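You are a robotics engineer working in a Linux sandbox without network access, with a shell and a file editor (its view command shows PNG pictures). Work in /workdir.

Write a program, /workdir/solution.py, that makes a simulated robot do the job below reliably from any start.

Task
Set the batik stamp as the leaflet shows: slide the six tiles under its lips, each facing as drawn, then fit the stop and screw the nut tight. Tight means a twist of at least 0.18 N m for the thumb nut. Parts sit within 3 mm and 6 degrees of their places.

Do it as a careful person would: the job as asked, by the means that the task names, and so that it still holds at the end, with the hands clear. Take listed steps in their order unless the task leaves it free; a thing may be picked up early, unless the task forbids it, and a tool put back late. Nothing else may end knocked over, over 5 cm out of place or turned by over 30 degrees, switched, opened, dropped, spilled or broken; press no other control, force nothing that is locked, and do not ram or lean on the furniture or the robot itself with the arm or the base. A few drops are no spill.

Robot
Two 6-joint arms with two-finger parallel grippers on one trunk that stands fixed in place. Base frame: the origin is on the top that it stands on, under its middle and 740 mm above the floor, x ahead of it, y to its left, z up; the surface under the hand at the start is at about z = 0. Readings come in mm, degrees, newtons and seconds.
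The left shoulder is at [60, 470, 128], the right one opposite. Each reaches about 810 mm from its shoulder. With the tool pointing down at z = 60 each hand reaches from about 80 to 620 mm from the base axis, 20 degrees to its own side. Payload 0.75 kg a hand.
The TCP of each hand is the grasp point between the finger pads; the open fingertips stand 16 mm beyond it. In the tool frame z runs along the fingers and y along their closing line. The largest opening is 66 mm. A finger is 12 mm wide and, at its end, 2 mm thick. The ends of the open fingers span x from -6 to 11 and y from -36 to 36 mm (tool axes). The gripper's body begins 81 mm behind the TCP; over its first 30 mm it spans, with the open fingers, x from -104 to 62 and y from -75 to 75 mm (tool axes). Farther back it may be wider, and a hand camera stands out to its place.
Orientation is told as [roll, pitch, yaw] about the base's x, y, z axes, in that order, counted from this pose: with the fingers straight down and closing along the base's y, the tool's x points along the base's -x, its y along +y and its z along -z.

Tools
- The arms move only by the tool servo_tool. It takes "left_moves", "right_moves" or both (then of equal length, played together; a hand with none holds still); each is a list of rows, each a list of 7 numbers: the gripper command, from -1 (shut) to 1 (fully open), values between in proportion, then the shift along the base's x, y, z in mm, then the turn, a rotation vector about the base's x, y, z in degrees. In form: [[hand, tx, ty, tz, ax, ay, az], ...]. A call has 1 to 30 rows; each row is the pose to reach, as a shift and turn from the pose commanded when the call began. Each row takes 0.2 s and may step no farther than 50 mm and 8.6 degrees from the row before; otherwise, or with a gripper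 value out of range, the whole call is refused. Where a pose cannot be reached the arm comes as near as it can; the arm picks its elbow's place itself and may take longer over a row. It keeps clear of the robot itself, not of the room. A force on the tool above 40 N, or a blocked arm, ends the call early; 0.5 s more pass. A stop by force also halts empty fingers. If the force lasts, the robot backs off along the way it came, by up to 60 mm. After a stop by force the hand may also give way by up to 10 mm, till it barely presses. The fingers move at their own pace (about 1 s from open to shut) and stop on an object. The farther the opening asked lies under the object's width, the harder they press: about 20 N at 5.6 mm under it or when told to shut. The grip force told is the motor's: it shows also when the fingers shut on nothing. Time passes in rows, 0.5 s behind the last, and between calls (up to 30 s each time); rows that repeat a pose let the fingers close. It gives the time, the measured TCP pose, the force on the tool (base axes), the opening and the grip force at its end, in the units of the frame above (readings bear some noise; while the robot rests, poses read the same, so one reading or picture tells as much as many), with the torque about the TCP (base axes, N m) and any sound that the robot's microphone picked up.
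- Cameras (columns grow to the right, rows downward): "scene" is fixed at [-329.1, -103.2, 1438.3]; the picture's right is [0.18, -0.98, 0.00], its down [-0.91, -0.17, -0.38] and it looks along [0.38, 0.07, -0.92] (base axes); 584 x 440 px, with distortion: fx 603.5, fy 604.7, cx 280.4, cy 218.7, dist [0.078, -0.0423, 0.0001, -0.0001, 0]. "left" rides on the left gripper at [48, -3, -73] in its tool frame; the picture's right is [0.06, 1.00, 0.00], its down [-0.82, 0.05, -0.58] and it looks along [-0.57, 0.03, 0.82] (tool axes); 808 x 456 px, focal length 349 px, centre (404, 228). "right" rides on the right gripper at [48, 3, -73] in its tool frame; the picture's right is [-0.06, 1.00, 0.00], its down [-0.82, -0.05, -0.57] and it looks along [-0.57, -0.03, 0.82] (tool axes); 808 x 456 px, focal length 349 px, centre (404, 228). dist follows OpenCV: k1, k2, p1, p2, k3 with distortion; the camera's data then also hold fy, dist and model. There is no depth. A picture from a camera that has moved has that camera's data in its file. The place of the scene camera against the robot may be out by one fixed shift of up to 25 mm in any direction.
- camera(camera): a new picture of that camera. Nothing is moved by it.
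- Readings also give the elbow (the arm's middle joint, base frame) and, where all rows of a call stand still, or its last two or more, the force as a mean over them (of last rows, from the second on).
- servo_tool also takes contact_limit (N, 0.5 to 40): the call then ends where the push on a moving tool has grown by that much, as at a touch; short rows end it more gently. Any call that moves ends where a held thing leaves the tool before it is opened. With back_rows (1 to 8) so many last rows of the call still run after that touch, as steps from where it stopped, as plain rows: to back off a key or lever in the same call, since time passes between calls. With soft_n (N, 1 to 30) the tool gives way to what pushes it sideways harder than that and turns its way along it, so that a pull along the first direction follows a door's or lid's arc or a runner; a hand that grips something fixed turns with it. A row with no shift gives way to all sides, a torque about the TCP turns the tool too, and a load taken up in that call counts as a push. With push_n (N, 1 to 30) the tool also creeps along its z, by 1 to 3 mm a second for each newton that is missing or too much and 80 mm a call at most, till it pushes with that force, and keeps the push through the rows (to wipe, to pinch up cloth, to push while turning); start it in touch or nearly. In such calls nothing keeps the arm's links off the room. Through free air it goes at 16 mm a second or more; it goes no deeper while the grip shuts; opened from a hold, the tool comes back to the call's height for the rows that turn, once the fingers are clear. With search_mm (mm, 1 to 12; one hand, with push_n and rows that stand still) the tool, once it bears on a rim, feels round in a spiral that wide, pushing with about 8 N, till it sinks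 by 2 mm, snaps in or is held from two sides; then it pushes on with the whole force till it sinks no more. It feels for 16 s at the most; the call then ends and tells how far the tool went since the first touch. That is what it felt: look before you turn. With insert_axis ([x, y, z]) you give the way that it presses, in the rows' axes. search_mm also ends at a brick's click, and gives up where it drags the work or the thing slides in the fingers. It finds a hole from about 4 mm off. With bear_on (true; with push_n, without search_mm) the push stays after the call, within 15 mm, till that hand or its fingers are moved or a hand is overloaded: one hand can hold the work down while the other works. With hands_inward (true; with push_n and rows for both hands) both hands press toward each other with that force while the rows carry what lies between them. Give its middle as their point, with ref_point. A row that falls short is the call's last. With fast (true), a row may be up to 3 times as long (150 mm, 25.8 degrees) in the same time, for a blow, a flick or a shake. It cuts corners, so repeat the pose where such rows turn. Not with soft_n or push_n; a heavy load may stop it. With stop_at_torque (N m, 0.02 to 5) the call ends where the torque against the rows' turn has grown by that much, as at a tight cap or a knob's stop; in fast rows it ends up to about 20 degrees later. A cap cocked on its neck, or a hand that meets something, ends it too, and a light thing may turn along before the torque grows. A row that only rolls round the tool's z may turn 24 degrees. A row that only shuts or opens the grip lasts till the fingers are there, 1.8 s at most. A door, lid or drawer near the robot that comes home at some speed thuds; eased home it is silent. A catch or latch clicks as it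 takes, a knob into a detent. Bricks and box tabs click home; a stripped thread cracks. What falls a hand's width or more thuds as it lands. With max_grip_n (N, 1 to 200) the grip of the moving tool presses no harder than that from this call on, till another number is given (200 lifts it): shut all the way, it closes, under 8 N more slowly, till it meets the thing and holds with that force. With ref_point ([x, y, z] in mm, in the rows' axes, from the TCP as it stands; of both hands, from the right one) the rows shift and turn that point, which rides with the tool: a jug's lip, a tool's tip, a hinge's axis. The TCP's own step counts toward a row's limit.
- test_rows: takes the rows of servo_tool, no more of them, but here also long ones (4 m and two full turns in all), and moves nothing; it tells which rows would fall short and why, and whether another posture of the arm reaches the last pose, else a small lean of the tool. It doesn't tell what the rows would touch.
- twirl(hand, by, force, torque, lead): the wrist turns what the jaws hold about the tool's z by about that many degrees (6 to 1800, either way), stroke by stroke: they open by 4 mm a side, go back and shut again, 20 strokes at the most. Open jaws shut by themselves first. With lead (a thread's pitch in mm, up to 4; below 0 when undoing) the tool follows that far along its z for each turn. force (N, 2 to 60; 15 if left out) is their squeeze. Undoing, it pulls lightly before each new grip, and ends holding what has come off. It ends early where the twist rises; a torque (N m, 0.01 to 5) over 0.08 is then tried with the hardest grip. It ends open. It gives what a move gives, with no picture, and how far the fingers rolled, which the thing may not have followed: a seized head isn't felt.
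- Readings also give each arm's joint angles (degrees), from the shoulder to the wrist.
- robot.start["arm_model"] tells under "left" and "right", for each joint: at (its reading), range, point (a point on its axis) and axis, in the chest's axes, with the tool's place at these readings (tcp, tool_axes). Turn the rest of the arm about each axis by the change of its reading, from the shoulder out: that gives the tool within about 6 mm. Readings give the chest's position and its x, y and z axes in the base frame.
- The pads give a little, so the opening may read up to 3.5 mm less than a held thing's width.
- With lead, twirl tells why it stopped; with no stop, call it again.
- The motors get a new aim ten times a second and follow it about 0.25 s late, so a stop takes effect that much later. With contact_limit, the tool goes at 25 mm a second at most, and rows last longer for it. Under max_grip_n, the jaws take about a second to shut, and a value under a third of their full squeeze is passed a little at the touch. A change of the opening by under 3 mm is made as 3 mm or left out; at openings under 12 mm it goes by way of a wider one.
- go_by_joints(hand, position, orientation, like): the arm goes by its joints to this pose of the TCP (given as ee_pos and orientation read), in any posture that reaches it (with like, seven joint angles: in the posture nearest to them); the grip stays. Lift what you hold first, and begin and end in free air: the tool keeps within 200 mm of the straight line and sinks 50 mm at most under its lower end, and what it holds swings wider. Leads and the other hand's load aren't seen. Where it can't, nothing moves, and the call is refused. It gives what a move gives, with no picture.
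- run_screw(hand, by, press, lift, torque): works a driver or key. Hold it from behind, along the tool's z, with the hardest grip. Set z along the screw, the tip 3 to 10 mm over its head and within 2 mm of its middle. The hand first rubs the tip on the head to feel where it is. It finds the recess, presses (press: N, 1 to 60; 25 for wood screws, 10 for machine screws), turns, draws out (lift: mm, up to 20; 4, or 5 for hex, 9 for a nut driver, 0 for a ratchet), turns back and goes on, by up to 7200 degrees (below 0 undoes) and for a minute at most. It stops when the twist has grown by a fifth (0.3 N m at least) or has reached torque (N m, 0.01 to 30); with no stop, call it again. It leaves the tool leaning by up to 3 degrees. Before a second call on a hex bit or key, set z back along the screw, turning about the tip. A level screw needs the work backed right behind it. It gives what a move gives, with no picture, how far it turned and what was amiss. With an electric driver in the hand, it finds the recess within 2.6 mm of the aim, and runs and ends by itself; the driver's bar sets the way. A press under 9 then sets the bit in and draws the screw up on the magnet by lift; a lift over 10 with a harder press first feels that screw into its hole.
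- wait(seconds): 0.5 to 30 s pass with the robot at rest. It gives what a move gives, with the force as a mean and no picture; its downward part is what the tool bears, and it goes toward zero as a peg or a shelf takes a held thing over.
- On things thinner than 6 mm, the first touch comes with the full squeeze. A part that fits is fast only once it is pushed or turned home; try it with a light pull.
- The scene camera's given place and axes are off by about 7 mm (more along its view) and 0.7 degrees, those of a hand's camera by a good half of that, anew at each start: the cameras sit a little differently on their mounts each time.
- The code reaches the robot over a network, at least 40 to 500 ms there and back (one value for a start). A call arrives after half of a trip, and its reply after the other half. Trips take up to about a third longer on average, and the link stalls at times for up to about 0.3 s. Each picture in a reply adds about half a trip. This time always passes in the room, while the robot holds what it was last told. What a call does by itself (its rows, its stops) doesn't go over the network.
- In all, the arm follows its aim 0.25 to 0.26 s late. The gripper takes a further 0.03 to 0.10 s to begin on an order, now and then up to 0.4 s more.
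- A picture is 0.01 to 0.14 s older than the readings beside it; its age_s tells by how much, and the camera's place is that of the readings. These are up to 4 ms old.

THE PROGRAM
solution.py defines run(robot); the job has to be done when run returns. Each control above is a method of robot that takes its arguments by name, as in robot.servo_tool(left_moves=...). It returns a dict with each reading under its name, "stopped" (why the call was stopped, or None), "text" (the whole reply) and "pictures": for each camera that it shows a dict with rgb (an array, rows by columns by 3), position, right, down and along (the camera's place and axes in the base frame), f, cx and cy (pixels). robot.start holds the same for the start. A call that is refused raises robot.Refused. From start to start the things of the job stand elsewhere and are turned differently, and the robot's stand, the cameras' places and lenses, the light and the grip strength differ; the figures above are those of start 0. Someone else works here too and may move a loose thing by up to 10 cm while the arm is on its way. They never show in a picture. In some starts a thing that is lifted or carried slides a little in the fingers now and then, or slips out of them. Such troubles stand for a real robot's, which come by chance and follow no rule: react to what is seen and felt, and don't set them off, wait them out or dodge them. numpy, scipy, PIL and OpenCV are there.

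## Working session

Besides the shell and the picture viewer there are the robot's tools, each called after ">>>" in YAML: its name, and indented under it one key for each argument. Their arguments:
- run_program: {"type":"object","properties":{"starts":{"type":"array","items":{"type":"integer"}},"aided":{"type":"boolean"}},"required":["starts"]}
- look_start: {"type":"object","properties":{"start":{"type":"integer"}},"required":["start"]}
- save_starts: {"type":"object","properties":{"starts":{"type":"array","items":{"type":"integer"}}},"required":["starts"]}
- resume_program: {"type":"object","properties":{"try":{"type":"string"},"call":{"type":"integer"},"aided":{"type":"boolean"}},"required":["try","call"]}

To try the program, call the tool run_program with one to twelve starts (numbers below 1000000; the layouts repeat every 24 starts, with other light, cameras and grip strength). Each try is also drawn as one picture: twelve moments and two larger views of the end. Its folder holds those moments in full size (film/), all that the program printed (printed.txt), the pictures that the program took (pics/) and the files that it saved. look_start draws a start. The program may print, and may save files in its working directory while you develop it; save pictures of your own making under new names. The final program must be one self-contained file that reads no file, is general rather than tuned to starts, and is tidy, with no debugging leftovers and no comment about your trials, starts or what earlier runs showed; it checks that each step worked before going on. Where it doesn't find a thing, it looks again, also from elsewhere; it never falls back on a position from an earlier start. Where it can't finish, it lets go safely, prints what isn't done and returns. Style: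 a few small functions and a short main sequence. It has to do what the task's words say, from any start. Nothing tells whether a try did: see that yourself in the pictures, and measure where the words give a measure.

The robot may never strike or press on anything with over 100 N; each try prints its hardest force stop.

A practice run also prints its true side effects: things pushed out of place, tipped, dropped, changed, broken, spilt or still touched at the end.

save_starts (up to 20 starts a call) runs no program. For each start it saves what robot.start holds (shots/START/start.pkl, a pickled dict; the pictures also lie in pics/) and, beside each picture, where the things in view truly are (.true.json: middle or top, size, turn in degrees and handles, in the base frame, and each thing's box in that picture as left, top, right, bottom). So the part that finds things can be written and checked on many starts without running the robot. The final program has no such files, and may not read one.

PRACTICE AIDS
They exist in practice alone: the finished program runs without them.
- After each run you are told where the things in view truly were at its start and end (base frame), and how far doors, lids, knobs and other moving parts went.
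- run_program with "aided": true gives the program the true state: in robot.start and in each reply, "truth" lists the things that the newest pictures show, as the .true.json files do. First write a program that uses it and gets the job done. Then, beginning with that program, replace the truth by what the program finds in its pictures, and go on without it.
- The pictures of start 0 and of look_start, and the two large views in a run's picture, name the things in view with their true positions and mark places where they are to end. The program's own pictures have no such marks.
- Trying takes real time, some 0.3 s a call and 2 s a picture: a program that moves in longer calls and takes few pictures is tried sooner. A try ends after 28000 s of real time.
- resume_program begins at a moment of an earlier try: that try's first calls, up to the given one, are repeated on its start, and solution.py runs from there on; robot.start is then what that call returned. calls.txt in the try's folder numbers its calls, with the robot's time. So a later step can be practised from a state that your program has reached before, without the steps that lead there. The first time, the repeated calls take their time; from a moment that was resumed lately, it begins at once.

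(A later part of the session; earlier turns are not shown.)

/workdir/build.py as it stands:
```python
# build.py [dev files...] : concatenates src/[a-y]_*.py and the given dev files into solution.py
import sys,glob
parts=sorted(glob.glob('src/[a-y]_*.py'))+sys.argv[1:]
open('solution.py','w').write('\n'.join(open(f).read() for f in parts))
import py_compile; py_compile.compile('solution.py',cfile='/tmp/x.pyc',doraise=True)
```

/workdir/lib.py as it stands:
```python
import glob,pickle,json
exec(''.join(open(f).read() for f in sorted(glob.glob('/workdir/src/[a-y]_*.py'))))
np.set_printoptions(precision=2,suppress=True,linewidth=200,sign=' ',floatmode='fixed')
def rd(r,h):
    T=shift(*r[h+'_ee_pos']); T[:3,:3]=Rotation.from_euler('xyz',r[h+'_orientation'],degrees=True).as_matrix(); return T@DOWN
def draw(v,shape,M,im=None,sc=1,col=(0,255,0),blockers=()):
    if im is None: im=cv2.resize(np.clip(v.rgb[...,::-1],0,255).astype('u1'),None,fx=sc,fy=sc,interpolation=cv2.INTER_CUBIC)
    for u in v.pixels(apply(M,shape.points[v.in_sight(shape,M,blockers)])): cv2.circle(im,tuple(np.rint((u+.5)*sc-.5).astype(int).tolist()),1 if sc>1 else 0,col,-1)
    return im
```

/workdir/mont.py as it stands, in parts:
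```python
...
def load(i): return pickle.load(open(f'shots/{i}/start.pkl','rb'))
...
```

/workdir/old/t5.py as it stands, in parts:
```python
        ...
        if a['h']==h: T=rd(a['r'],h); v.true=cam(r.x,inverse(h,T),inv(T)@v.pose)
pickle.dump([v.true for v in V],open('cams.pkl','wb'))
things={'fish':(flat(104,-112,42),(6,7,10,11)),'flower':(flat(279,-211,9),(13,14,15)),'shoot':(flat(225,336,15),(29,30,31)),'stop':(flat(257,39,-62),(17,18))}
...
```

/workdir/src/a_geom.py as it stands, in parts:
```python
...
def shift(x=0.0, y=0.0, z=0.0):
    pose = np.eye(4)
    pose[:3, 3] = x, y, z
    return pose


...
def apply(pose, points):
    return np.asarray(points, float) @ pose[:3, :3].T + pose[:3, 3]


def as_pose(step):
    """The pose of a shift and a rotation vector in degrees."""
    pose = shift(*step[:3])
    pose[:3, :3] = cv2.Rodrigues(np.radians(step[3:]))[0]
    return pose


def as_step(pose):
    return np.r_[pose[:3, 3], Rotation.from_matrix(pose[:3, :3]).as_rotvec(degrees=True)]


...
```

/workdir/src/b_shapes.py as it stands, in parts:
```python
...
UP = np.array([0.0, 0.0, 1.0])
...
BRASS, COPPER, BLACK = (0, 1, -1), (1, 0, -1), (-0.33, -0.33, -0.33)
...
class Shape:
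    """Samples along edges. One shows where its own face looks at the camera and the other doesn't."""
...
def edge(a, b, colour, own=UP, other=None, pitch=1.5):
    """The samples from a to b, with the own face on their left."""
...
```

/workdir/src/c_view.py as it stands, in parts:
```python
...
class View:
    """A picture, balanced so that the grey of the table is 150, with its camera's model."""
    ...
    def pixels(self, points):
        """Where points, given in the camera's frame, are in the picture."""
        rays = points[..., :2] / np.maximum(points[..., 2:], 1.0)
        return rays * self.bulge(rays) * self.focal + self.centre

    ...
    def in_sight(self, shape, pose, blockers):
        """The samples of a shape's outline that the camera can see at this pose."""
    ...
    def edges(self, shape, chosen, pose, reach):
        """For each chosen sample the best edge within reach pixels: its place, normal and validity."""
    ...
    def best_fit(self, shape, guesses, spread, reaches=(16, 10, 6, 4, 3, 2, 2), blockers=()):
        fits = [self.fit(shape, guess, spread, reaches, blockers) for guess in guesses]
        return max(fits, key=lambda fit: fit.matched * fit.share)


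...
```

>>> run_program:
  starts: [36,37,38,39,40,41,42,43,44,45,46,47]
  aided: true

```text
start 36: the program ran to its end; ended at 14 s after 16 calls; force stops 0; side effects: none; picture: runs/008_start36/film.png
truly, at the start (base frame, mm): shoot tile middle [88.0, 323.0, 15.0], turned -2.0 degrees; flower tile middle [157.0, -324.0, 15.0], turned -28.0 degrees; fish tile middle [262.0, 154.0, 15.0], turned -94.0 degrees; fish tile middle [22.0, -230.0, 15.0], turned -83.0 degrees; flower tile middle [25.0, 216.0, 15.0], turned 95.0 degrees; shoot tile middle [277.0, 256.0, 15.0], turned 141.0 degrees; thumb nut middle [58.0, -170.0, 7.0], turned 40.0 degrees; leaflet middle [348.0, -109.0, 133.0], turned -102.0 degrees; stamp back middle [140.0, 0.0, 49.0], turned -90.0 degrees
truly, at the end (base frame, mm): shoot tile middle [88.0, 323.0, 15.0], turned -2.0 degrees; flower tile middle [157.0, -324.0, 15.0], turned -28.0 degrees; fish tile middle [262.0, 154.0, 15.0], turned -94.0 degrees; fish tile middle [22.0, -230.0, 15.0], turned -83.0 degrees; flower tile middle [25.0, 216.0, 15.0], turned 95.0 degrees; shoot tile middle [277.0, 256.0, 15.0], turned 141.0 degrees; end stop middle [287.0, -436.0, 5.0], turned -175.0 degrees; thumb nut middle [58.0, -170.0, 7.0], turned 40.0 degrees; stamp back middle [140.0, 0.0, 49.0], turned -90.0 degrees

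start 37: the program ran to its end; ended at 18 s after 16 calls; force stops 0; side effects: none; picture: runs/008_start37/film.png
truly, at the start (base frame, mm): shoot tile middle [72.0, 72.0, 15.0], turned -97.0 degrees; flower tile middle [196.0, -406.0, 15.0], turned -163.0 degrees; fish tile middle [179.0, 219.0, 15.0], turned -170.0 degrees; fish tile middle [247.0, -297.0, 15.0], turned 151.0 degrees; flower tile middle [162.0, 84.0, 15.0], turned 79.0 degrees; shoot tile middle [240.0, -59.0, 15.0], turned 6.0 degrees; end stop middle [34.0, -244.0, 5.0], turned 112.0 degrees; thumb nut middle [238.0, -130.0, 7.0], turned 116.0 degrees; leaflet middle [396.0, -84.0, 133.0], turned -91.0 degrees; stamp back middle [140.0, -100.0, 49.0], turned -90.0 degrees
truly, at the end (base frame, mm): shoot tile middle [72.0, 72.0, 15.0], turned -97.0 degrees; flower tile middle [196.0, -406.0, 15.0], turned -163.0 degrees; fish tile middle [179.0, 219.0, 15.0], turned -170.0 degrees; fish tile middle [247.0, -297.0, 15.0], turned 151.0 degrees; flower tile middle [162.0, 84.0, 15.0], turned 79.0 degrees; shoot tile middle [240.0, -59.0, 15.0], turned 6.0 degrees; end stop middle [34.0, -244.0, 5.0], turned 112.0 degrees; thumb nut middle [238.0, -130.0, 7.0], turned 116.0 degrees; stamp back middle [140.0, -100.0, 49.0], turned -90.0 degrees

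start 38: the program ran to its end; ended at 11 s after 16 calls; force stops 0; side effects: none; picture: runs/008_start38/film.png
truly, at the start (base frame, mm): shoot tile middle [75.0, 233.0, 15.0], turned 14.0 degrees; fish tile middle [274.0, 81.0, 15.0], turned -143.0 degrees; fish tile middle [282.0, -32.0, 15.0], turned -157.0 degrees; flower tile middle [144.0, 337.0, 15.0], turned -142.0 degrees; shoot tile middle [56.0, 80.0, 15.0], turned 103.0 degrees; end stop middle [84.0, -223.0, 5.0], turned 79.0 degrees; thumb nut middle [153.0, -168.0, 7.0], turned 58.0 degrees
truly, at the end (base frame, mm): shoot tile middle [75.0, 233.0, 15.0], turned 14.0 degrees; flower tile middle [191.0, -266.0, 15.0], turned -145.0 degrees; fish tile middle [274.0, 81.0, 15.0], turned -143.0 degrees; fish tile middle [282.0, -32.0, 15.0], turned -157.0 degrees; shoot tile middle [56.0, 80.0, 15.0], turned 103.0 degrees; end stop middle [84.0, -223.0, 5.0], turned 79.0 degrees; thumb nut middle [153.0, -168.0, 7.0], turned 58.0 degrees; stamp back middle [140.0, 0.0, 49.0], turned -90.0 degrees

start 39: the program ran to its end; ended at 12 s after 16 calls; force stops 0; side effects: none; picture: runs/008_start39/film.png
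truly, at the start (base frame, mm): shoot tile middle [247.0, 56.0, 15.0], turned 30.0 degrees; flower tile middle [167.0, -165.0, 15.0], turned -86.0 degrees; fish tile middle [197.0, 310.0, 15.0], turned -56.0 degrees; fish tile middle [13.0, -290.0, 15.0], turned 116.0 degrees; flower tile middle [116.0, 331.0, 15.0], turned -123.0 degrees; shoot tile middle [188.0, 243.0, 15.0], turned 114.0 degrees; end stop middle [55.0, -180.0, 5.0], turned -73.0 degrees; thumb nut middle [178.0, -271.0, 7.0], turned 58.0 degrees; stamp back middle [140.0, 0.0, 49.0], turned -90.0 degrees
truly, at the end (base frame, mm): shoot tile middle [247.0, 56.0, 15.0], turned 30.0 degrees; flower tile middle [167.0, -165.0, 15.0], turned -86.0 degrees; fish tile middle [197.0, 310.0, 15.0], turned -56.0 degrees; fish tile middle [13.0, -290.0, 15.0], turned 116.0 degrees; flower tile middle [116.0, 331.0, 15.0], turned -123.0 degrees; shoot tile middle [188.0, 243.0, 15.0], turned 114.0 degrees; end stop middle [55.0, -180.0, 5.0], turned -73.0 degrees; thumb nut middle [178.0, -271.0, 7.0], turned 58.0 degrees; stamp back middle [140.0, 0.0, 49.0], turned -90.0 degrees

start 40: the program ran to its end; ended at 17 s after 16 calls; force stops 0; side effects: none; picture: runs/008_start40/film.png
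truly, at the start (base frame, mm): shoot tile middle [91.0, 134.0, 15.0], turned 108.0 degrees; flower tile middle [96.0, -282.0, 15.0], turned -66.0 degrees; fish tile middle [163.0, 303.0, 15.0], turned 165.0 degrees; fish tile middle [223.0, -168.0, 15.0], turned 166.0 degrees; flower tile middle [217.0, 212.0, 15.0], turned -128.0 degrees; shoot tile middle [221.0, -6.0, 15.0], turned -29.0 degrees; end stop middle [272.0, -250.0, 5.0], turned -96.0 degrees; thumb nut middle [-47.0, -138.0, 7.0], turned 24.0 degrees; leaflet middle [421.0, -26.0, 133.0], turned -87.0 degrees; stamp back middle [140.0, -100.0, 49.0], turned -90.0 degrees
truly, at the end (base frame, mm): shoot tile middle [91.0, 134.0, 15.0], turned 108.0 degrees; flower tile middle [96.0, -282.0, 15.0], turned -66.0 degrees; fish tile middle [163.0, 303.0, 15.0], turned 165.0 degrees; fish tile middle [223.0, -168.0, 15.0], turned 166.0 degrees; flower tile middle [217.0, 212.0, 15.0], turned -128.0 degrees; shoot tile middle [221.0, -6.0, 15.0], turned -29.0 degrees; end stop middle [272.0, -250.0, 5.0], turned -96.0 degrees; thumb nut middle [-47.0, -138.0, 7.0], turned 24.0 degrees; stamp back middle [140.0, -100.0, 49.0], turned -90.0 degrees

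start 41: the program ran to its end; ended at 18 s after 16 calls; force stops 0; side effects: none; picture: runs/008_start41/film.png
truly, at the start (base frame, mm): shoot tile middle [159.0, 173.0, 15.0], turned 169.0 degrees; flower tile middle [48.0, -95.0, 15.0], turned -21.0 degrees; fish tile middle [218.0, 48.0, 15.0], turned -78.0 degrees; fish tile middle [171.0, -313.0, 15.0], turned 127.0 degrees; flower tile middle [155.0, 320.0, 15.0], turned -94.0 degrees; shoot tile middle [-19.0, 235.0, 15.0], turned -134.0 degrees; end stop middle [17.0, -193.0, 5.0], turned 173.0 degrees; thumb nut middle [148.0, -214.0, 7.0], turned -173.0 degrees; leaflet middle [426.0, 110.0, 133.0], turned -97.0 degrees
truly, at the end (base frame, mm): shoot tile middle [159.0, 173.0, 15.0], turned 169.0 degrees; flower tile middle [48.0, -95.0, 15.0], turned -21.0 degrees; fish tile middle [218.0, 48.0, 15.0], turned -78.0 degrees; fish tile middle [171.0, -313.0, 15.0], turned 127.0 degrees; flower tile middle [155.0, 320.0, 15.0], turned -94.0 degrees; shoot tile middle [-19.0, 235.0, 15.0], turned -134.0 degrees; end stop middle [17.0, -193.0, 5.0], turned 173.0 degrees; thumb nut middle [148.0, -214.0, 7.0], turned -173.0 degrees; stamp back middle [140.0, 0.0, 49.0], turned -90.0 degrees

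start 42: the program ran to its end; ended at 12 s after 16 calls; force stops 0; side effects: none; picture: runs/008_start42/film.png
truly, at the start (base frame, mm): shoot tile middle [37.0, 223.0, 15.0], turned 122.0 degrees; flower tile middle [126.0, -85.0, 15.0], turned 8.0 degrees; fish tile middle [40.0, 140.0, 15.0], turned 65.0 degrees; fish tile middle [161.0, -177.0, 15.0], turned -113.0 degrees; flower tile middle [263.0, 31.0, 15.0], turned 9.0 degrees; shoot tile middle [165.0, 347.0, 15.0], turned -165.0 degrees; end stop middle [78.0, -216.0, 5.0], turned 136.0 degrees; thumb nut middle [-7.0, -191.0, 7.0], turned -5.0 degrees; leaflet middle [441.0, 116.0, 133.0], turned -85.0 degrees; stamp back middle [140.0, 100.0, 49.0], turned -90.0 degrees
truly, at the end (base frame, mm): shoot tile middle [37.0, 223.0, 15.0], turned 122.0 degrees; flower tile middle [126.0, -85.0, 15.0], turned 8.0 degrees; fish tile middle [40.0, 140.0, 15.0], turned 65.0 degrees; fish tile middle [161.0, -177.0, 15.0], turned -113.0 degrees; flower tile middle [263.0, 31.0, 15.0], turned 9.0 degrees; shoot tile middle [165.0, 347.0, 15.0], turned -165.0 degrees; end stop middle [78.0, -216.0, 5.0], turned 136.0 degrees; thumb nut middle [-7.0, -191.0, 7.0], turned -5.0 degrees; stamp back middle [140.0, 100.0, 49.0], turned -90.0 degrees

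start 43: the program ran to its end; ended at 18 s after 16 calls; force stops 0; side effects: none; picture: runs/008_start43/film.png
truly, at the start (base frame, mm): shoot tile middle [110.0, 207.0, 15.0], turned -69.0 degrees; flower tile middle [19.0, -95.0, 15.0], turned 125.0 degrees; fish tile middle [39.0, 190.0, 15.0], turned 112.0 degrees; fish tile middle [77.0, -317.0, 15.0], turned -76.0 degrees; flower tile middle [221.0, 377.0, 15.0], turned -22.0 degrees; shoot tile middle [242.0, 80.0, 15.0], turned -91.0 degrees; end stop middle [105.0, -197.0, 5.0], turned -26.0 degrees; thumb nut middle [201.0, -309.0, 7.0], turned -99.0 degrees
truly, at the end (base frame, mm): shoot tile middle [110.0, 207.0, 15.0], turned -69.0 degrees; flower tile middle [19.0, -95.0, 15.0], turned 125.0 degrees; fish tile middle [39.0, 190.0, 15.0], turned 112.0 degrees; fish tile middle [77.0, -317.0, 15.0], turned -76.0 degrees; flower tile middle [221.0, 377.0, 15.0], turned -22.0 degrees; shoot tile middle [242.0, 80.0, 15.0], turned -91.0 degrees; end stop middle [105.0, -197.0, 5.0], turned -26.0 degrees; thumb nut middle [201.0, -309.0, 7.0], turned -99.0 degrees; stamp back middle [140.0, 0.0, 49.0], turned -90.0 degrees

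start 44: the program ran to its end; ended at 16 s after 16 calls; force stops 0; side effects: none; picture: runs/008_start44/film.png
truly, at the start (base frame, mm): shoot tile middle [211.0, 168.0, 15.0], turned 132.0 degrees; flower tile middle [199.0, -303.0, 15.0], turned -110.0 degrees; fish tile middle [-3.0, 313.0, 15.0], turned -10.0 degrees; fish tile middle [269.0, -70.0, 15.0], turned -166.0 degrees; flower tile middle [99.0, 209.0, 15.0], turned -156.0 degrees; shoot tile middle [80.0, 327.0, 15.0], turned -110.0 degrees; end stop middle [248.0, -187.0, 5.0], turned -129.0 degrees; thumb nut middle [11.0, -237.0, 7.0], turned -3.0 degrees; leaflet middle [443.0, 29.0, 133.0], turned -87.0 degrees; stamp back middle [140.0, 0.0, 49.0], turned -90.0 degrees
truly, at the end (base frame, mm): shoot tile middle [211.0, 168.0, 15.0], turned 132.0 degrees; flower tile middle [199.0, -303.0, 15.0], turned -110.0 degrees; fish tile middle [-3.0, 313.0, 15.0], turned -10.0 degrees; fish tile middle [269.0, -70.0, 15.0], turned -166.0 degrees; flower tile middle [99.0, 209.0, 15.0], turned -156.0 degrees; shoot tile middle [80.0, 327.0, 15.0], turned -110.0 degrees; end stop middle [248.0, -187.0, 5.0], turned -129.0 degrees; thumb nut middle [11.0, -237.0, 7.0], turned -3.0 degrees; stamp back middle [140.0, 0.0, 49.0], turned -90.0 degrees

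start 45: the program ran to its end; ended at 17 s after 16 calls; force stops 0; side effects: none; picture: runs/008_start45/film.png
truly, at the start (base frame, mm): shoot tile middle [220.0, 190.0, 15.0], turned 156.0 degrees; flower tile middle [346.0, -198.0, 15.0], turned -115.0 degrees; fish tile middle [44.0, 223.0, 15.0], turned 63.0 degrees; fish tile middle [119.0, -314.0, 15.0], turned -130.0 degrees; flower tile middle [118.0, 173.0, 15.0], turned 18.0 degrees; shoot tile middle [34.0, 135.0, 15.0], turned 14.0 degrees; end stop middle [125.0, -197.0, 5.0], turned -139.0 degrees; thumb nut middle [239.0, -4.0, 7.0], turned 48.0 degrees; leaflet middle [419.0, 82.0, 133.0], turned -98.0 degrees; stamp back middle [140.0, 0.0, 49.0], turned -90.0 degrees
truly, at the end (base frame, mm): shoot tile middle [220.0, 190.0, 15.0], turned 156.0 degrees; flower tile middle [346.0, -198.0, 15.0], turned -115.0 degrees; fish tile middle [44.0, 223.0, 15.0], turned 63.0 degrees; fish tile middle [119.0, -314.0, 15.0], turned -130.0 degrees; flower tile middle [118.0, 173.0, 15.0], turned 18.0 degrees; shoot tile middle [34.0, 135.0, 15.0], turned 14.0 degrees; end stop middle [125.0, -197.0, 5.0], turned -139.0 degrees; thumb nut middle [239.0, -4.0, 7.0], turned 48.0 degrees; stamp back middle [140.0, 0.0, 49.0], turned -90.0 degrees

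start 46: the program ran to its end; ended at 14 s after 16 calls; force stops 0; side effects: none; picture: runs/008_start46/film.png
truly, at the start (base frame, mm): shoot tile middle [238.0, 18.0, 15.0], turned -42.0 degrees; flower tile middle [164.0, -301.0, 15.0], turned -76.0 degrees; fish tile middle [160.0, 286.0, 15.0], turned 37.0 degrees; fish tile middle [2.0, -284.0, 15.0], turned 31.0 degrees; flower tile middle [259.0, 192.0, 15.0], turned 143.0 degrees; shoot tile middle [267.0, 276.0, 15.0], turned -72.0 degrees; end stop middle [221.0, -117.0, 5.0], turned 122.0 degrees; thumb nut middle [35.0, -185.0, 7.0], turned 40.0 degrees
truly, at the end (base frame, mm): shoot tile middle [238.0, 18.0, 15.0], turned -42.0 degrees; flower tile middle [164.0, -301.0, 15.0], turned -76.0 degrees; fish tile middle [160.0, 286.0, 15.0], turned 37.0 degrees; fish tile middle [2.0, -284.0, 15.0], turned 31.0 degrees; flower tile middle [259.0, 192.0, 15.0], turned 143.0 degrees; shoot tile middle [267.0, 276.0, 15.0], turned -72.0 degrees; end stop middle [221.0, -117.0, 5.0], turned 122.0 degrees; thumb nut middle [35.0, -185.0, 7.0], turned 40.0 degrees; stamp back middle [140.0, 0.0, 49.0], turned -90.0 degrees

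start 47: the program ran to its end; ended at 12 s after 16 calls; force stops 0; side effects: none; picture: runs/008_start47/film.png
truly, at the start (base frame, mm): shoot tile middle [222.0, -72.0, 15.0], turned -124.0 degrees; flower tile middle [254.0, -212.0, 15.0], turned 172.0 degrees; fish tile middle [-7.0, 264.0, 15.0], turned 77.0 degrees; fish tile middle [46.0, -198.0, 15.0], turned -122.0 degrees; flower tile middle [231.0, 14.0, 15.0], turned 147.0 degrees; shoot tile middle [208.0, 114.0, 15.0], turned 79.0 degrees; end stop middle [62.0, -318.0, 5.0], turned 43.0 degrees; thumb nut middle [230.0, -343.0, 7.0], turned -18.0 degrees; leaflet middle [444.0, -108.0, 133.0], turned -73.0 degrees; stamp back middle [140.0, -100.0, 49.0], turned -90.0 degrees
truly, at the end (base frame, mm): shoot tile middle [222.0, -72.0, 15.0], turned -124.0 degrees; flower tile middle [254.0, -212.0, 15.0], turned 172.0 degrees; fish tile middle [-7.0, 264.0, 15.0], turned 77.0 degrees; fish tile middle [46.0, -198.0, 15.0], turned -122.0 degrees; flower tile middle [231.0, 14.0, 15.0], turned 147.0 degrees; shoot tile middle [208.0, 114.0, 15.0], turned 79.0 degrees; end stop middle [62.0, -318.0, 5.0], turned 43.0 degrees; thumb nut middle [230.0, -343.0, 7.0], turned -18.0 degrees; stamp back middle [140.0, -100.0, 49.0], turned -90.0 degrees
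```

```bash
cd /workdir; ls runs; ls runs/007_start24 runs/007_start24/pics | head -40
```

```text
003_start3
004_start27
004_start3
005_start27
006_start3
007_start24
007_start25
007_start26
007_start28
007_start29
007_start30
007_start31
007_start32
007_start33
007_start34
007_start35
007_start51
008_start36
008_start37
008_start38
008_start39
008_start40
008_start41
008_start42
008_start43
008_start44
008_start45
008_start46
008_start47
runs/007_start24:
calls.txt
film
film.png
log.pkl
pics
printed.txt
solution.py

runs/007_start24/pics:
000_left.json
000_left.png
000_right.json
000_right.png
000_scene.json
000_scene.png
002_left.json
002_left.png
003_right.json
003_right.png
004_scene.json
004_scene.png
006_left.json
006_left.png
007_right.json
007_right.png
009_left.json
009_left.png
010_right.json
010_right.png
013_left.json
013_left.png
014_right.json
014_right.png
016_left.json
016_left.png
017_right.json
017_right.png
```

```bash
cd /workdir
python - <<'E'
from lib import *
import re
L={}
for d in glob.glob('runs/00[78]_start*'):
    n=int(d.split('start')[1])%24; th=[]
    for a in pickle.load(open(d+'/log.pkl','rb')): th+=a['truth'] or []
    for f in glob.glob(f'shots/{n}/pics/*.true.json'): th+=json.load(open(f))['things']
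    s={({'end':'stop','thumb':'nut'}.get(t['name'].split()[0],t['name'].split()[0]),*t['centre'][:2],t['yaw']) for t in th}
    L[n]=sorted(s); print(n,len(s),end='; ')
pickle.dump(L,open('layouts.pkl','wb'))
A=pickle.load(open('runs/007_start29/log.pkl','rb'))
ims=[cv2.resize(a['pic']['rgb'][...,::-1],(606,342),interpolation=cv2.INTER_AREA) for a in A]
cv2.imwrite('v/a.png',np.vstack([np.hstack([ims[i] for i in r]) for r in ((0,1,2),(3,5,7),(4,6,8))]))
E
```

```text
23 10; 16 10; 1 10; 2 10; 19 10; 21 10; 22 10; 12 10; 17 10; 14 10; 15 10; 3 10; 9 10; 11 10; 13 10; 10 10; 7 10; 6 10; 20 10; 8 10; 0 10; 18 10; 4 10; 5 11; 
```

View /workdir/v/a.png

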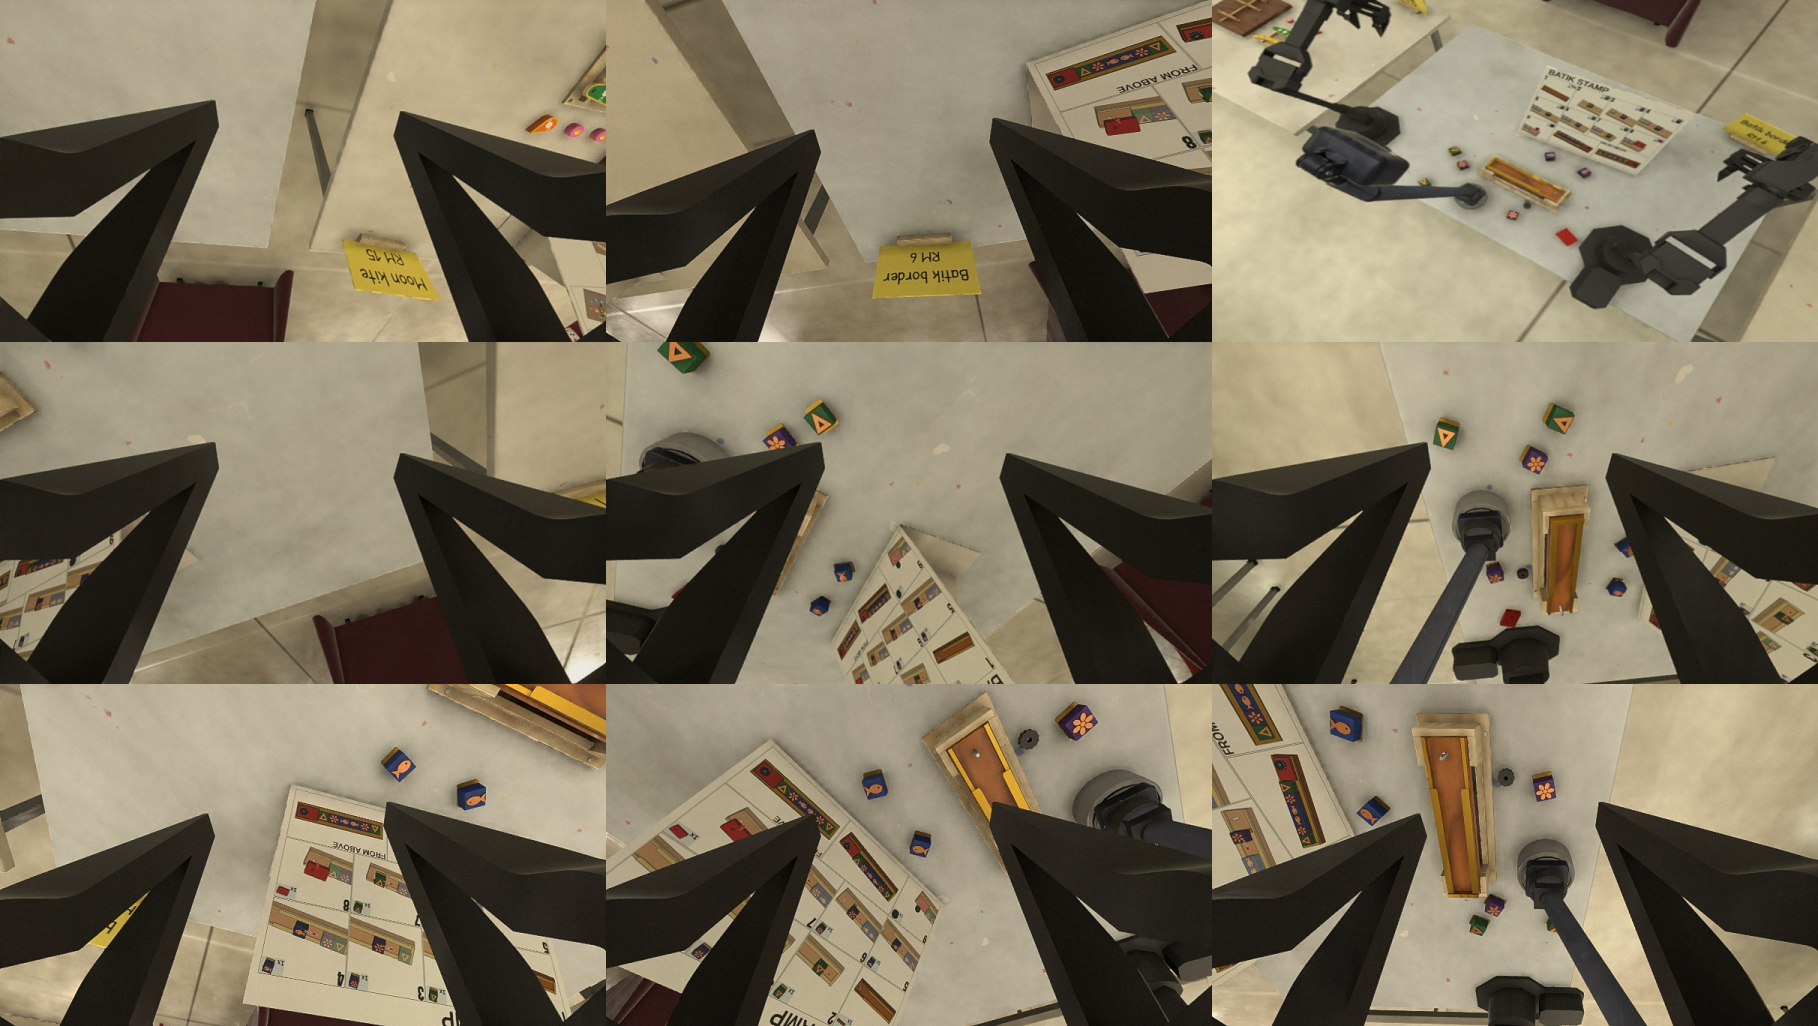

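```bash
cd /workdir; cat > t1.py <<'E'
from lib import *
from scipy.optimize import least_squares
obs=[]
def fingers(p):
    a,b,cx,dy,dx,t=p
    rows=[]
    pts=[(b,33,16),(a,33,16)]
    lines=[((cx,33.5,-10),(b,33,16)),((b,33,16),(a,33,16)),((a,33+t,16),(dx,dy,0))]
    for u,w in lines:
        rows+=edge(w,u,BLACK,own=-UP,pitch=1.0)+edge(np.multiply(u,(1,-1,1)),np.multiply(w,(1,-1,1)),BLACK,own=-UP,pitch=1.0)
    return Shape(rows,black=True)
p0=np.array([5.5,-5.5,-14,42,12,1.5])
out=[]
for d in sorted(glob.glob('runs/00[78]_start*')):
    for a in pickle.load(open(d+'/log.pkl','rb'))[:2]:
        v=View(a['pic']); M=inv(v.pose)@rd(a['r'],a['h']); sh=fingers(p0)
        f=v.best_fit(sh,[M@shift(x,y) for x in(-8,0,8) for y in(-8,0,8)],(8,8,8,.01,.01,.01),reaches=(24,16,10,6,4,3,2))
        print(f.matched,round(f.share,2),as_step(inv(f.pose)@M)[:3],end=' | ')
        if len(out)<4: out.append(draw(v,sh,f.pose,sc=2)[200:700,400:1250])
        c=v.in_sight(sh,f.pose,()); m,n,ok=v.edges(sh,c,f.pose,5); obs.append((v.focal,v.centre,M,f.pose,c[ok],m[ok],n[ok]))
cv2.imwrite('v/a.png',np.vstack([np.hstack(out[:2]),np.hstack(out[2:])]))
pickle.dump(obs,open('fobs.pkl','wb'))
E
python t1.py
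```

```text
42 0.38 [-5.14 -3.98 -3.57] | 35 0.31 [-1.93  3.74 -2.70] | 37 0.33 [-0.22  2.42 -5.53] | 38 0.34 [-4.25 -0.01 -0.09] | 38 0.34 [-3.60  0.28 -1.34] | 36 0.32 [-4.25  1.62 -2.99] | 41 0.37 [ 11.56 -13.42  -5.08] | 35 0.31 [-8.33 -0.94  3.07] | 24 0.21 [-5.42 -2.82  2.03] | 36 0.32 [-3.72  2.55  0.30] | 38 0.34 [  8.50   8.46 -10.84] | 26 0.23 [ 2.88  4.94 -3.79] | 33 0.29 [-7.84  1.26  2.33] | 36 0.32 [-9.20  0.34  3.09] | 46 0.41 [-3.56 -2.41  3.07] | 36 0.32 [ 0.74 -0.75 -1.00] | 37 0.33 [-5.17  3.24 -1.43] | 40 0.36 [-8.05 -2.45  4.90] | 36 0.32 [-6.28  1.26 -1.27] | 25 0.22 [-6.85 -2.06  3.97] | 32 0.29 [-5.11  3.79  5.92] | 43 0.38 [-3.97 -1.06  2.48] | 40 0.36 [ 1.71 -5.17 -2.15] | 36 0.32 [-3.39  1.78 -2.16] | 36 0.32 [-7.06 -1.95  3.51] | 35 0.31 [-4.67 -0.34 -2.30] | 35 0.31 [-2.95 -5.42  0.27] | 38 0.34 [-7.62  0.41  3.93] | 35 0.31 [-7.60  1.00 -3.04] | 36 0.32 [-3.01 -0.05 -7.19] | 25 0.22 [-3.73  3.14  1.23] | 34 0.3 [-7.34  0.65  2.39] | 34 0.3 [-7.71  0.74  2.71] | 31 0.28 [-5.55 -1.50  2.35] | 38 0.34 [-5.83 -0.10 -3.86] | 35 0.31 [-7.81  0.73  4.81] | 37 0.33 [-5.30  3.58 -4.76] | 37 0.33 [-7.79 -0.45  1.11] | 23 0.21 [-7.35  0.06  4.93] | 24 0.21 [-6.02  3.82  3.22] | 36 0.32 [-8.30 -0.30  1.51] | 35 0.31 [-4.96 -2.03  0.61] | 36 0.32 [-6.09  2.42  0.05] | 35 0.31 [-6.22 -1.33 -1.74] | 35 0.31 [-7.41 -1.41 -1.04] | 40 0.36 [-4.18  5.42  2.01] | 22 0.2 [-8.40  0.38  3.53] | 43 0.38 [ 2.17  2.72 -0.47] | 
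```

View /workdir/v/a.png

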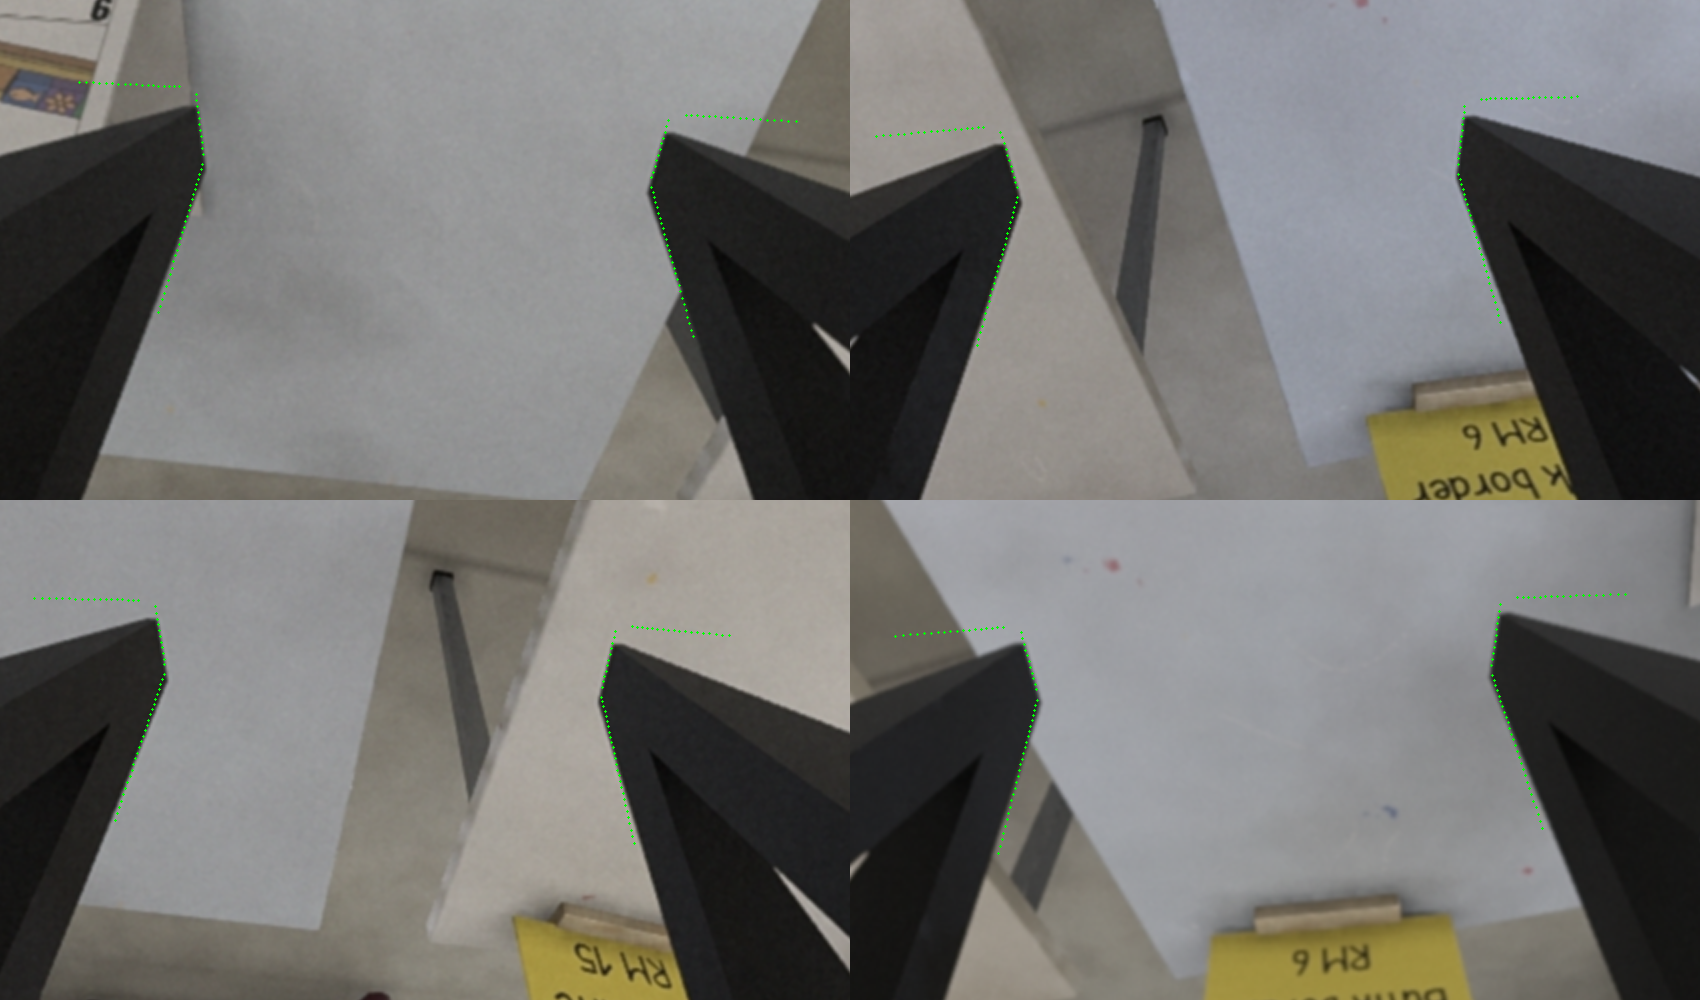

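```bash
cd /workdir; cat > t1.py <<'E'
from lib import *
from scipy.optimize import least_squares
def fingers(p):
    a,b,cx,dy,dx,t=p
    rows=[]
    lines=[((cx,33.5,-10),(b,33,16)),((b,33,16),(a,33,16)),((a,33+t,16),(dx,dy,0))]
    for (u,w),n in zip(lines,(14,10,14)):
        pitch=norm(np.subtract(u,w))/(n+.5)
        rows+=edge(w,u,BLACK,own=-UP,pitch=pitch)+edge(np.multiply(u,(1,-1,1)),np.multiply(w,(1,-1,1)),BLACK,own=-UP,pitch=pitch)
    return Shape(rows,black=True)
p=np.array([5,-5,-14,44,9,1.0])
V=[]
for d in sorted(glob.glob('runs/00[78]_start*')):
    for a in pickle.load(open(d+'/log.pkl','rb'))[:2]:
        v=View(a['pic']); V.append((v,inv(v.pose)@rd(a['r'],a['h'])))
for it in range(3):
    obs=[];out=[];sh=fingers(p)
    for v,M in V:
        f=v.best_fit(sh,[M@shift(x,y) for x in(-6,6) for y in(-6,6)],(8,8,8,.3,.3,.3),reaches=(24,16,10,6,4,3,2))
        if it==2: print(round(f.share,2),as_step(inv(f.pose)@M),end=' | ')
        if len(out)<4: out.append(draw(v,sh,f.pose,sc=2)[200:600,400:1250])
        c=v.in_sight(sh,f.pose,()); m,n,ok=v.edges(sh,c,f.pose,5); obs.append((v,M,as_step(inv(M)@f.pose),c[ok],m[ok],n[ok]))
    def res(x):
        P=fingers(x[:6]).points; o=[]
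        for k,(v,M,s,c,m,n) in enumerate(obs):
            s=x[6+6*k:12+6*k]; o+=[((m-v.pixels(apply(M@as_pose(s),P[c])))*n).sum(1)/.3, s/[4,4,4,.3,.3,.3]]
        return np.concatenate(o)
    r=least_squares(res,np.r_[p,np.concatenate([o[2] for o in obs])],loss='soft_l1',max_nfev=6); p=r.x[:6]; s=r.x[6:].reshape(-1,6); print('\n',p,r.cost,s.mean(0),s.std(0))
cv2.imwrite('v/a.png',np.vstack([np.hstack(out[:2]),np.hstack(out[2:])]))
print({v.focal[0] for v,M in V})
E
python t1.py
```

```text
 [  5.94  -3.33 -12.46  43.72   7.42   1.20] 8176.957354895274 [ 3.26 -0.25  0.23  0.01  0.02 -0.04] [ 3.23  2.66  3.03  0.05  0.02  0.17]

 [  5.06  -4.62 -10.02  43.95   8.18   0.93] 3860.1124764228616 [ 3.63 -0.54 -0.62  0.02 -0.05 -0.07] [ 3.23  2.47  3.05  0.11  0.02  0.26]
0.86 [-2.53 -3.87 -3.61  0.20 -0.04 -0.11] | 0.87 [ 0.54  3.60 -2.76 -0.22 -0.05  0.18] | 0.84 [ 2.39  2.35 -5.55 -0.11 -0.00  0.06] | 0.87 [-2.07 -0.09 -0.11 -0.12 -0.00  0.13] | 0.88 [-1.38  0.36 -1.35  0.14 -0.02 -0.07] | 0.47 [-5.26 -0.97  3.43  0.02  0.00 -0.01] | 0.86 [-8.57  1.11  3.87 -0.04 -0.05  0.08] | 0.89 [-6.14 -1.11  3.05 -0.25 -0.01  0.35] | 0.89 [-6.26 -1.42 -2.19  0.11 -0.05  0.02] | 0.84 [-1.44  2.34  0.24 -0.31 -0.04  0.23] | 0.86 [ 0.94  2.66 -1.95 -0.06 -0.00  0.08] | 0.84 [-1.30  0.65  5.90 -0.05  0.00  0.02] | 0.83 [-5.46  1.20  2.27 -0.05 -0.08  0.11] | 0.88 [-7.20  0.14  3.02 -0.29 -0.03  0.26] | 0.82 [-1.82 -2.27  3.05  0.27 -0.04 -0.20] | 0.84 [ 2.97 -0.84 -1.00 -0.15  0.01  0.14] | 0.84 [-2.72  3.20 -1.49 -0.04 -0.05  0.06] | 0.87 [-6.02 -2.45  4.88  0.01 -0.08  0.05] | 0.87 [-3.84  1.17 -1.31 -0.09 -0.01  0.10] | 0.92 [-7.15 -0.99  0.92 -0.14 -0.08  0.23] | 0.83 [ 1.40  6.58 -1.12 -0.14 -0.04  0.08] | 0.84 [-2.09 -1.01  2.42  0.08 -0.01 -0.03] | 0.83 [ 3.61 -5.18 -2.15  0.02 -0.01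  0.06] | 0.88 [-1.06  1.73 -2.18 -0.09  0.00  0.04] | 0.83 [-4.45 -1.81  3.46  0.21 -0.05 -0.18] | 0.47 [-5.77 -3.12  5.01  0.06  0.01 -0.01] | 0.87 [-0.60 -5.31  0.20  0.19 -0.05 -0.08] | 0.86 [-5.60  0.28  3.84 -0.23 -0.05  0.14] | 0.86 [-5.05  0.98 -3.05 -0.03 -0.00  0.01] | 0.51 [-3.99 -2.74  0.56  0.10  0.05 -0.03] | 0.8 [-8.63 -0.79  3.23 -0.08 -0.06  0.18] | 0.86 [-4.92  0.70  2.33  0.03 -0.06 -0.09] | 0.88 [-5.51  0.63  2.63 -0.16 -0.04  0.07] | 0.84 [-6.29 -2.63 -0.68 -0.04 -0.09  0.01] | 0.49 [-7.46 -2.82  4.73  0.10  0.01 -0.10] | 0.84 [-5.49  0.71  4.76 -0.06 -0.07 -0.01] | 0.87 [-2.92  3.50 -4.77 -0.10 -0.03  0.02] | 0.89 [-5.43 -0.47  1.04 -0.04 -0.08  0.06] | 0.88 [-6.48  0.10 -2.04 -0.09 -0.04  0.13] | 0.91 [-6.21  2.71  0.08 -0.28 -0.04  0.20] | 0.91 [-6.15 -0.38  1.46 -0.13 -0.03  0.07] | 0.91 [-2.66 -1.96  0.59  0.10  0.01 -0.13] | 0.84 [-3.68  2.53  0.00  0.15 -0.05 -0.16] | 0.93 [-3.74 -1.39 -1.76 -0.09 -0.01  0.12] | 0.82 [-5.06 -1.37 -1.13  0.10 -0.03  0.04] | 0.8 [-2.10  5.37  1.95 -0.12 -0.03 -0.02] | 0.89 [-7.66  0.39 -5.36  0.04 -0.06 -0.01] | 0.79 [ 4.27  2.71 -0.45 -0.04 -0.01 -0.06] | 
 [  5.27  -4.67 -10.03  43.74   7.99   0.94] 1709.585281500558 [ 3.58 -0.06 -0.50  0.04  0.03 -0.06] [ 3.22  2.45  2.84  0.15  0.05  0.17]
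{np.float64(349.4)}
```

View /workdir/v/a.png

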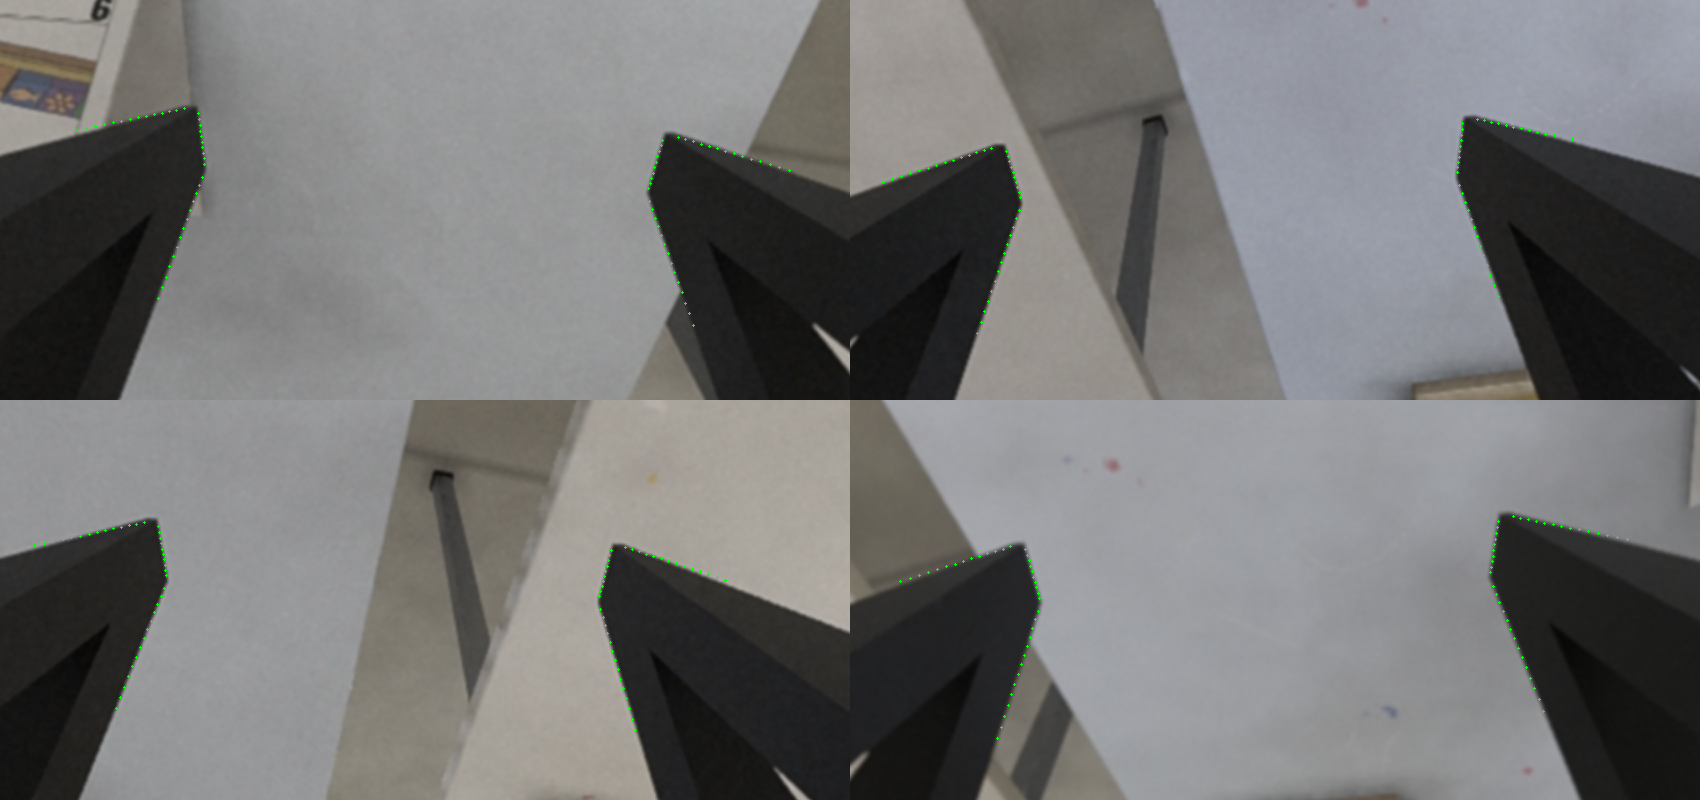

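```bash
cd /workdir; cat > t2.py <<'E'
from lib import *
src=open('t1.py').read(); exec(src[src.index('def fingers'):src.index('p=np.array')])
sh=fingers([5,-5,-10.3,43.7,7.7,.94])
cams=pickle.load(open('cams.pkl','rb'))
for f,hs in(('004_start3',None),('004_start27',None),('005_start27',1)):
    A=[a for a in pickle.load(open(f'runs/{f}/log.pkl','rb')) if a['pic'] is not None]
    for i in (0,1,7,12,24,30):
        a=A[i]; h=a.get('h','right'); v=View(a['pic']); M=inv(v.pose)@rd(a['r'],h)
        g=v.best_fit(sh,[M@shift(x,y) for x in(-6,0,6,12) for y in(-6,6)],(8,8,8,.01,.01,.01),reaches=(24,16,10,6,4,3,2))
        print(f,h,round(g.share,2),as_step(inv(g.pose)@M)[:3], inv(M)[:3,3])
E
python t2.py
```

```text
004_start3 right 0.67 [ 6.70 -3.86 -2.69] [ 46.85   2.66 -72.88]
004_start3 right 0.8 [ 6.25 -3.69 -2.43] [ 47.10   2.48 -73.22]
004_start3 right 0.8 [ 5.65 -4.09 -3.19] [ 47.60   2.83 -72.52]
004_start3 right 0.8 [ 5.09 -4.01 -2.57] [ 48.14   2.74 -73.18]
004_start3 right 0.82 [ 5.65 -3.72 -2.29] [ 47.72   2.47 -73.34]
004_start3 right 0.8 [ 5.62 -3.68 -2.39] [ 47.73   2.47 -73.23]
004_start27 right 0.67 [-4.99  1.44 -2.24] [ 46.85   2.49 -73.09]
004_start27 right 1.0 [-5.42  1.70 -2.03] [ 47.27   2.35 -73.20]
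004_start27 right 0.95 [-6.10  1.70 -1.98] [ 47.73   2.32 -73.17]
004_start27 right 0.91 [-6.54  1.29 -2.32] [ 47.93   2.68 -72.93]
004_start27 right 0.99 [-5.78  1.49 -2.05] [ 47.43   2.56 -73.24]
004_start27 right 0.97 [-5.98  1.46 -2.08] [ 47.62   2.55 -73.33]
005_start27 left 0.64 [-8.10  4.07  5.53] [ 48.26  -4.29 -72.44]
005_start27 left 0.64 [-8.89  3.89  5.51] [ 48.78  -4.09 -72.54]
005_start27 right 0.97 [-5.24  1.50 -2.27] [ 46.84   2.54 -72.96]
005_start27 right 0.88 [-5.85  1.44 -1.55] [ 47.54   2.51 -73.61]
005_start27 left 0.66 [-8.23  3.99  5.31] [ 47.99  -4.08 -71.77]
005_start27 left 0.7 [-8.89  3.33  5.38] [ 48.60  -3.26 -71.89]
```

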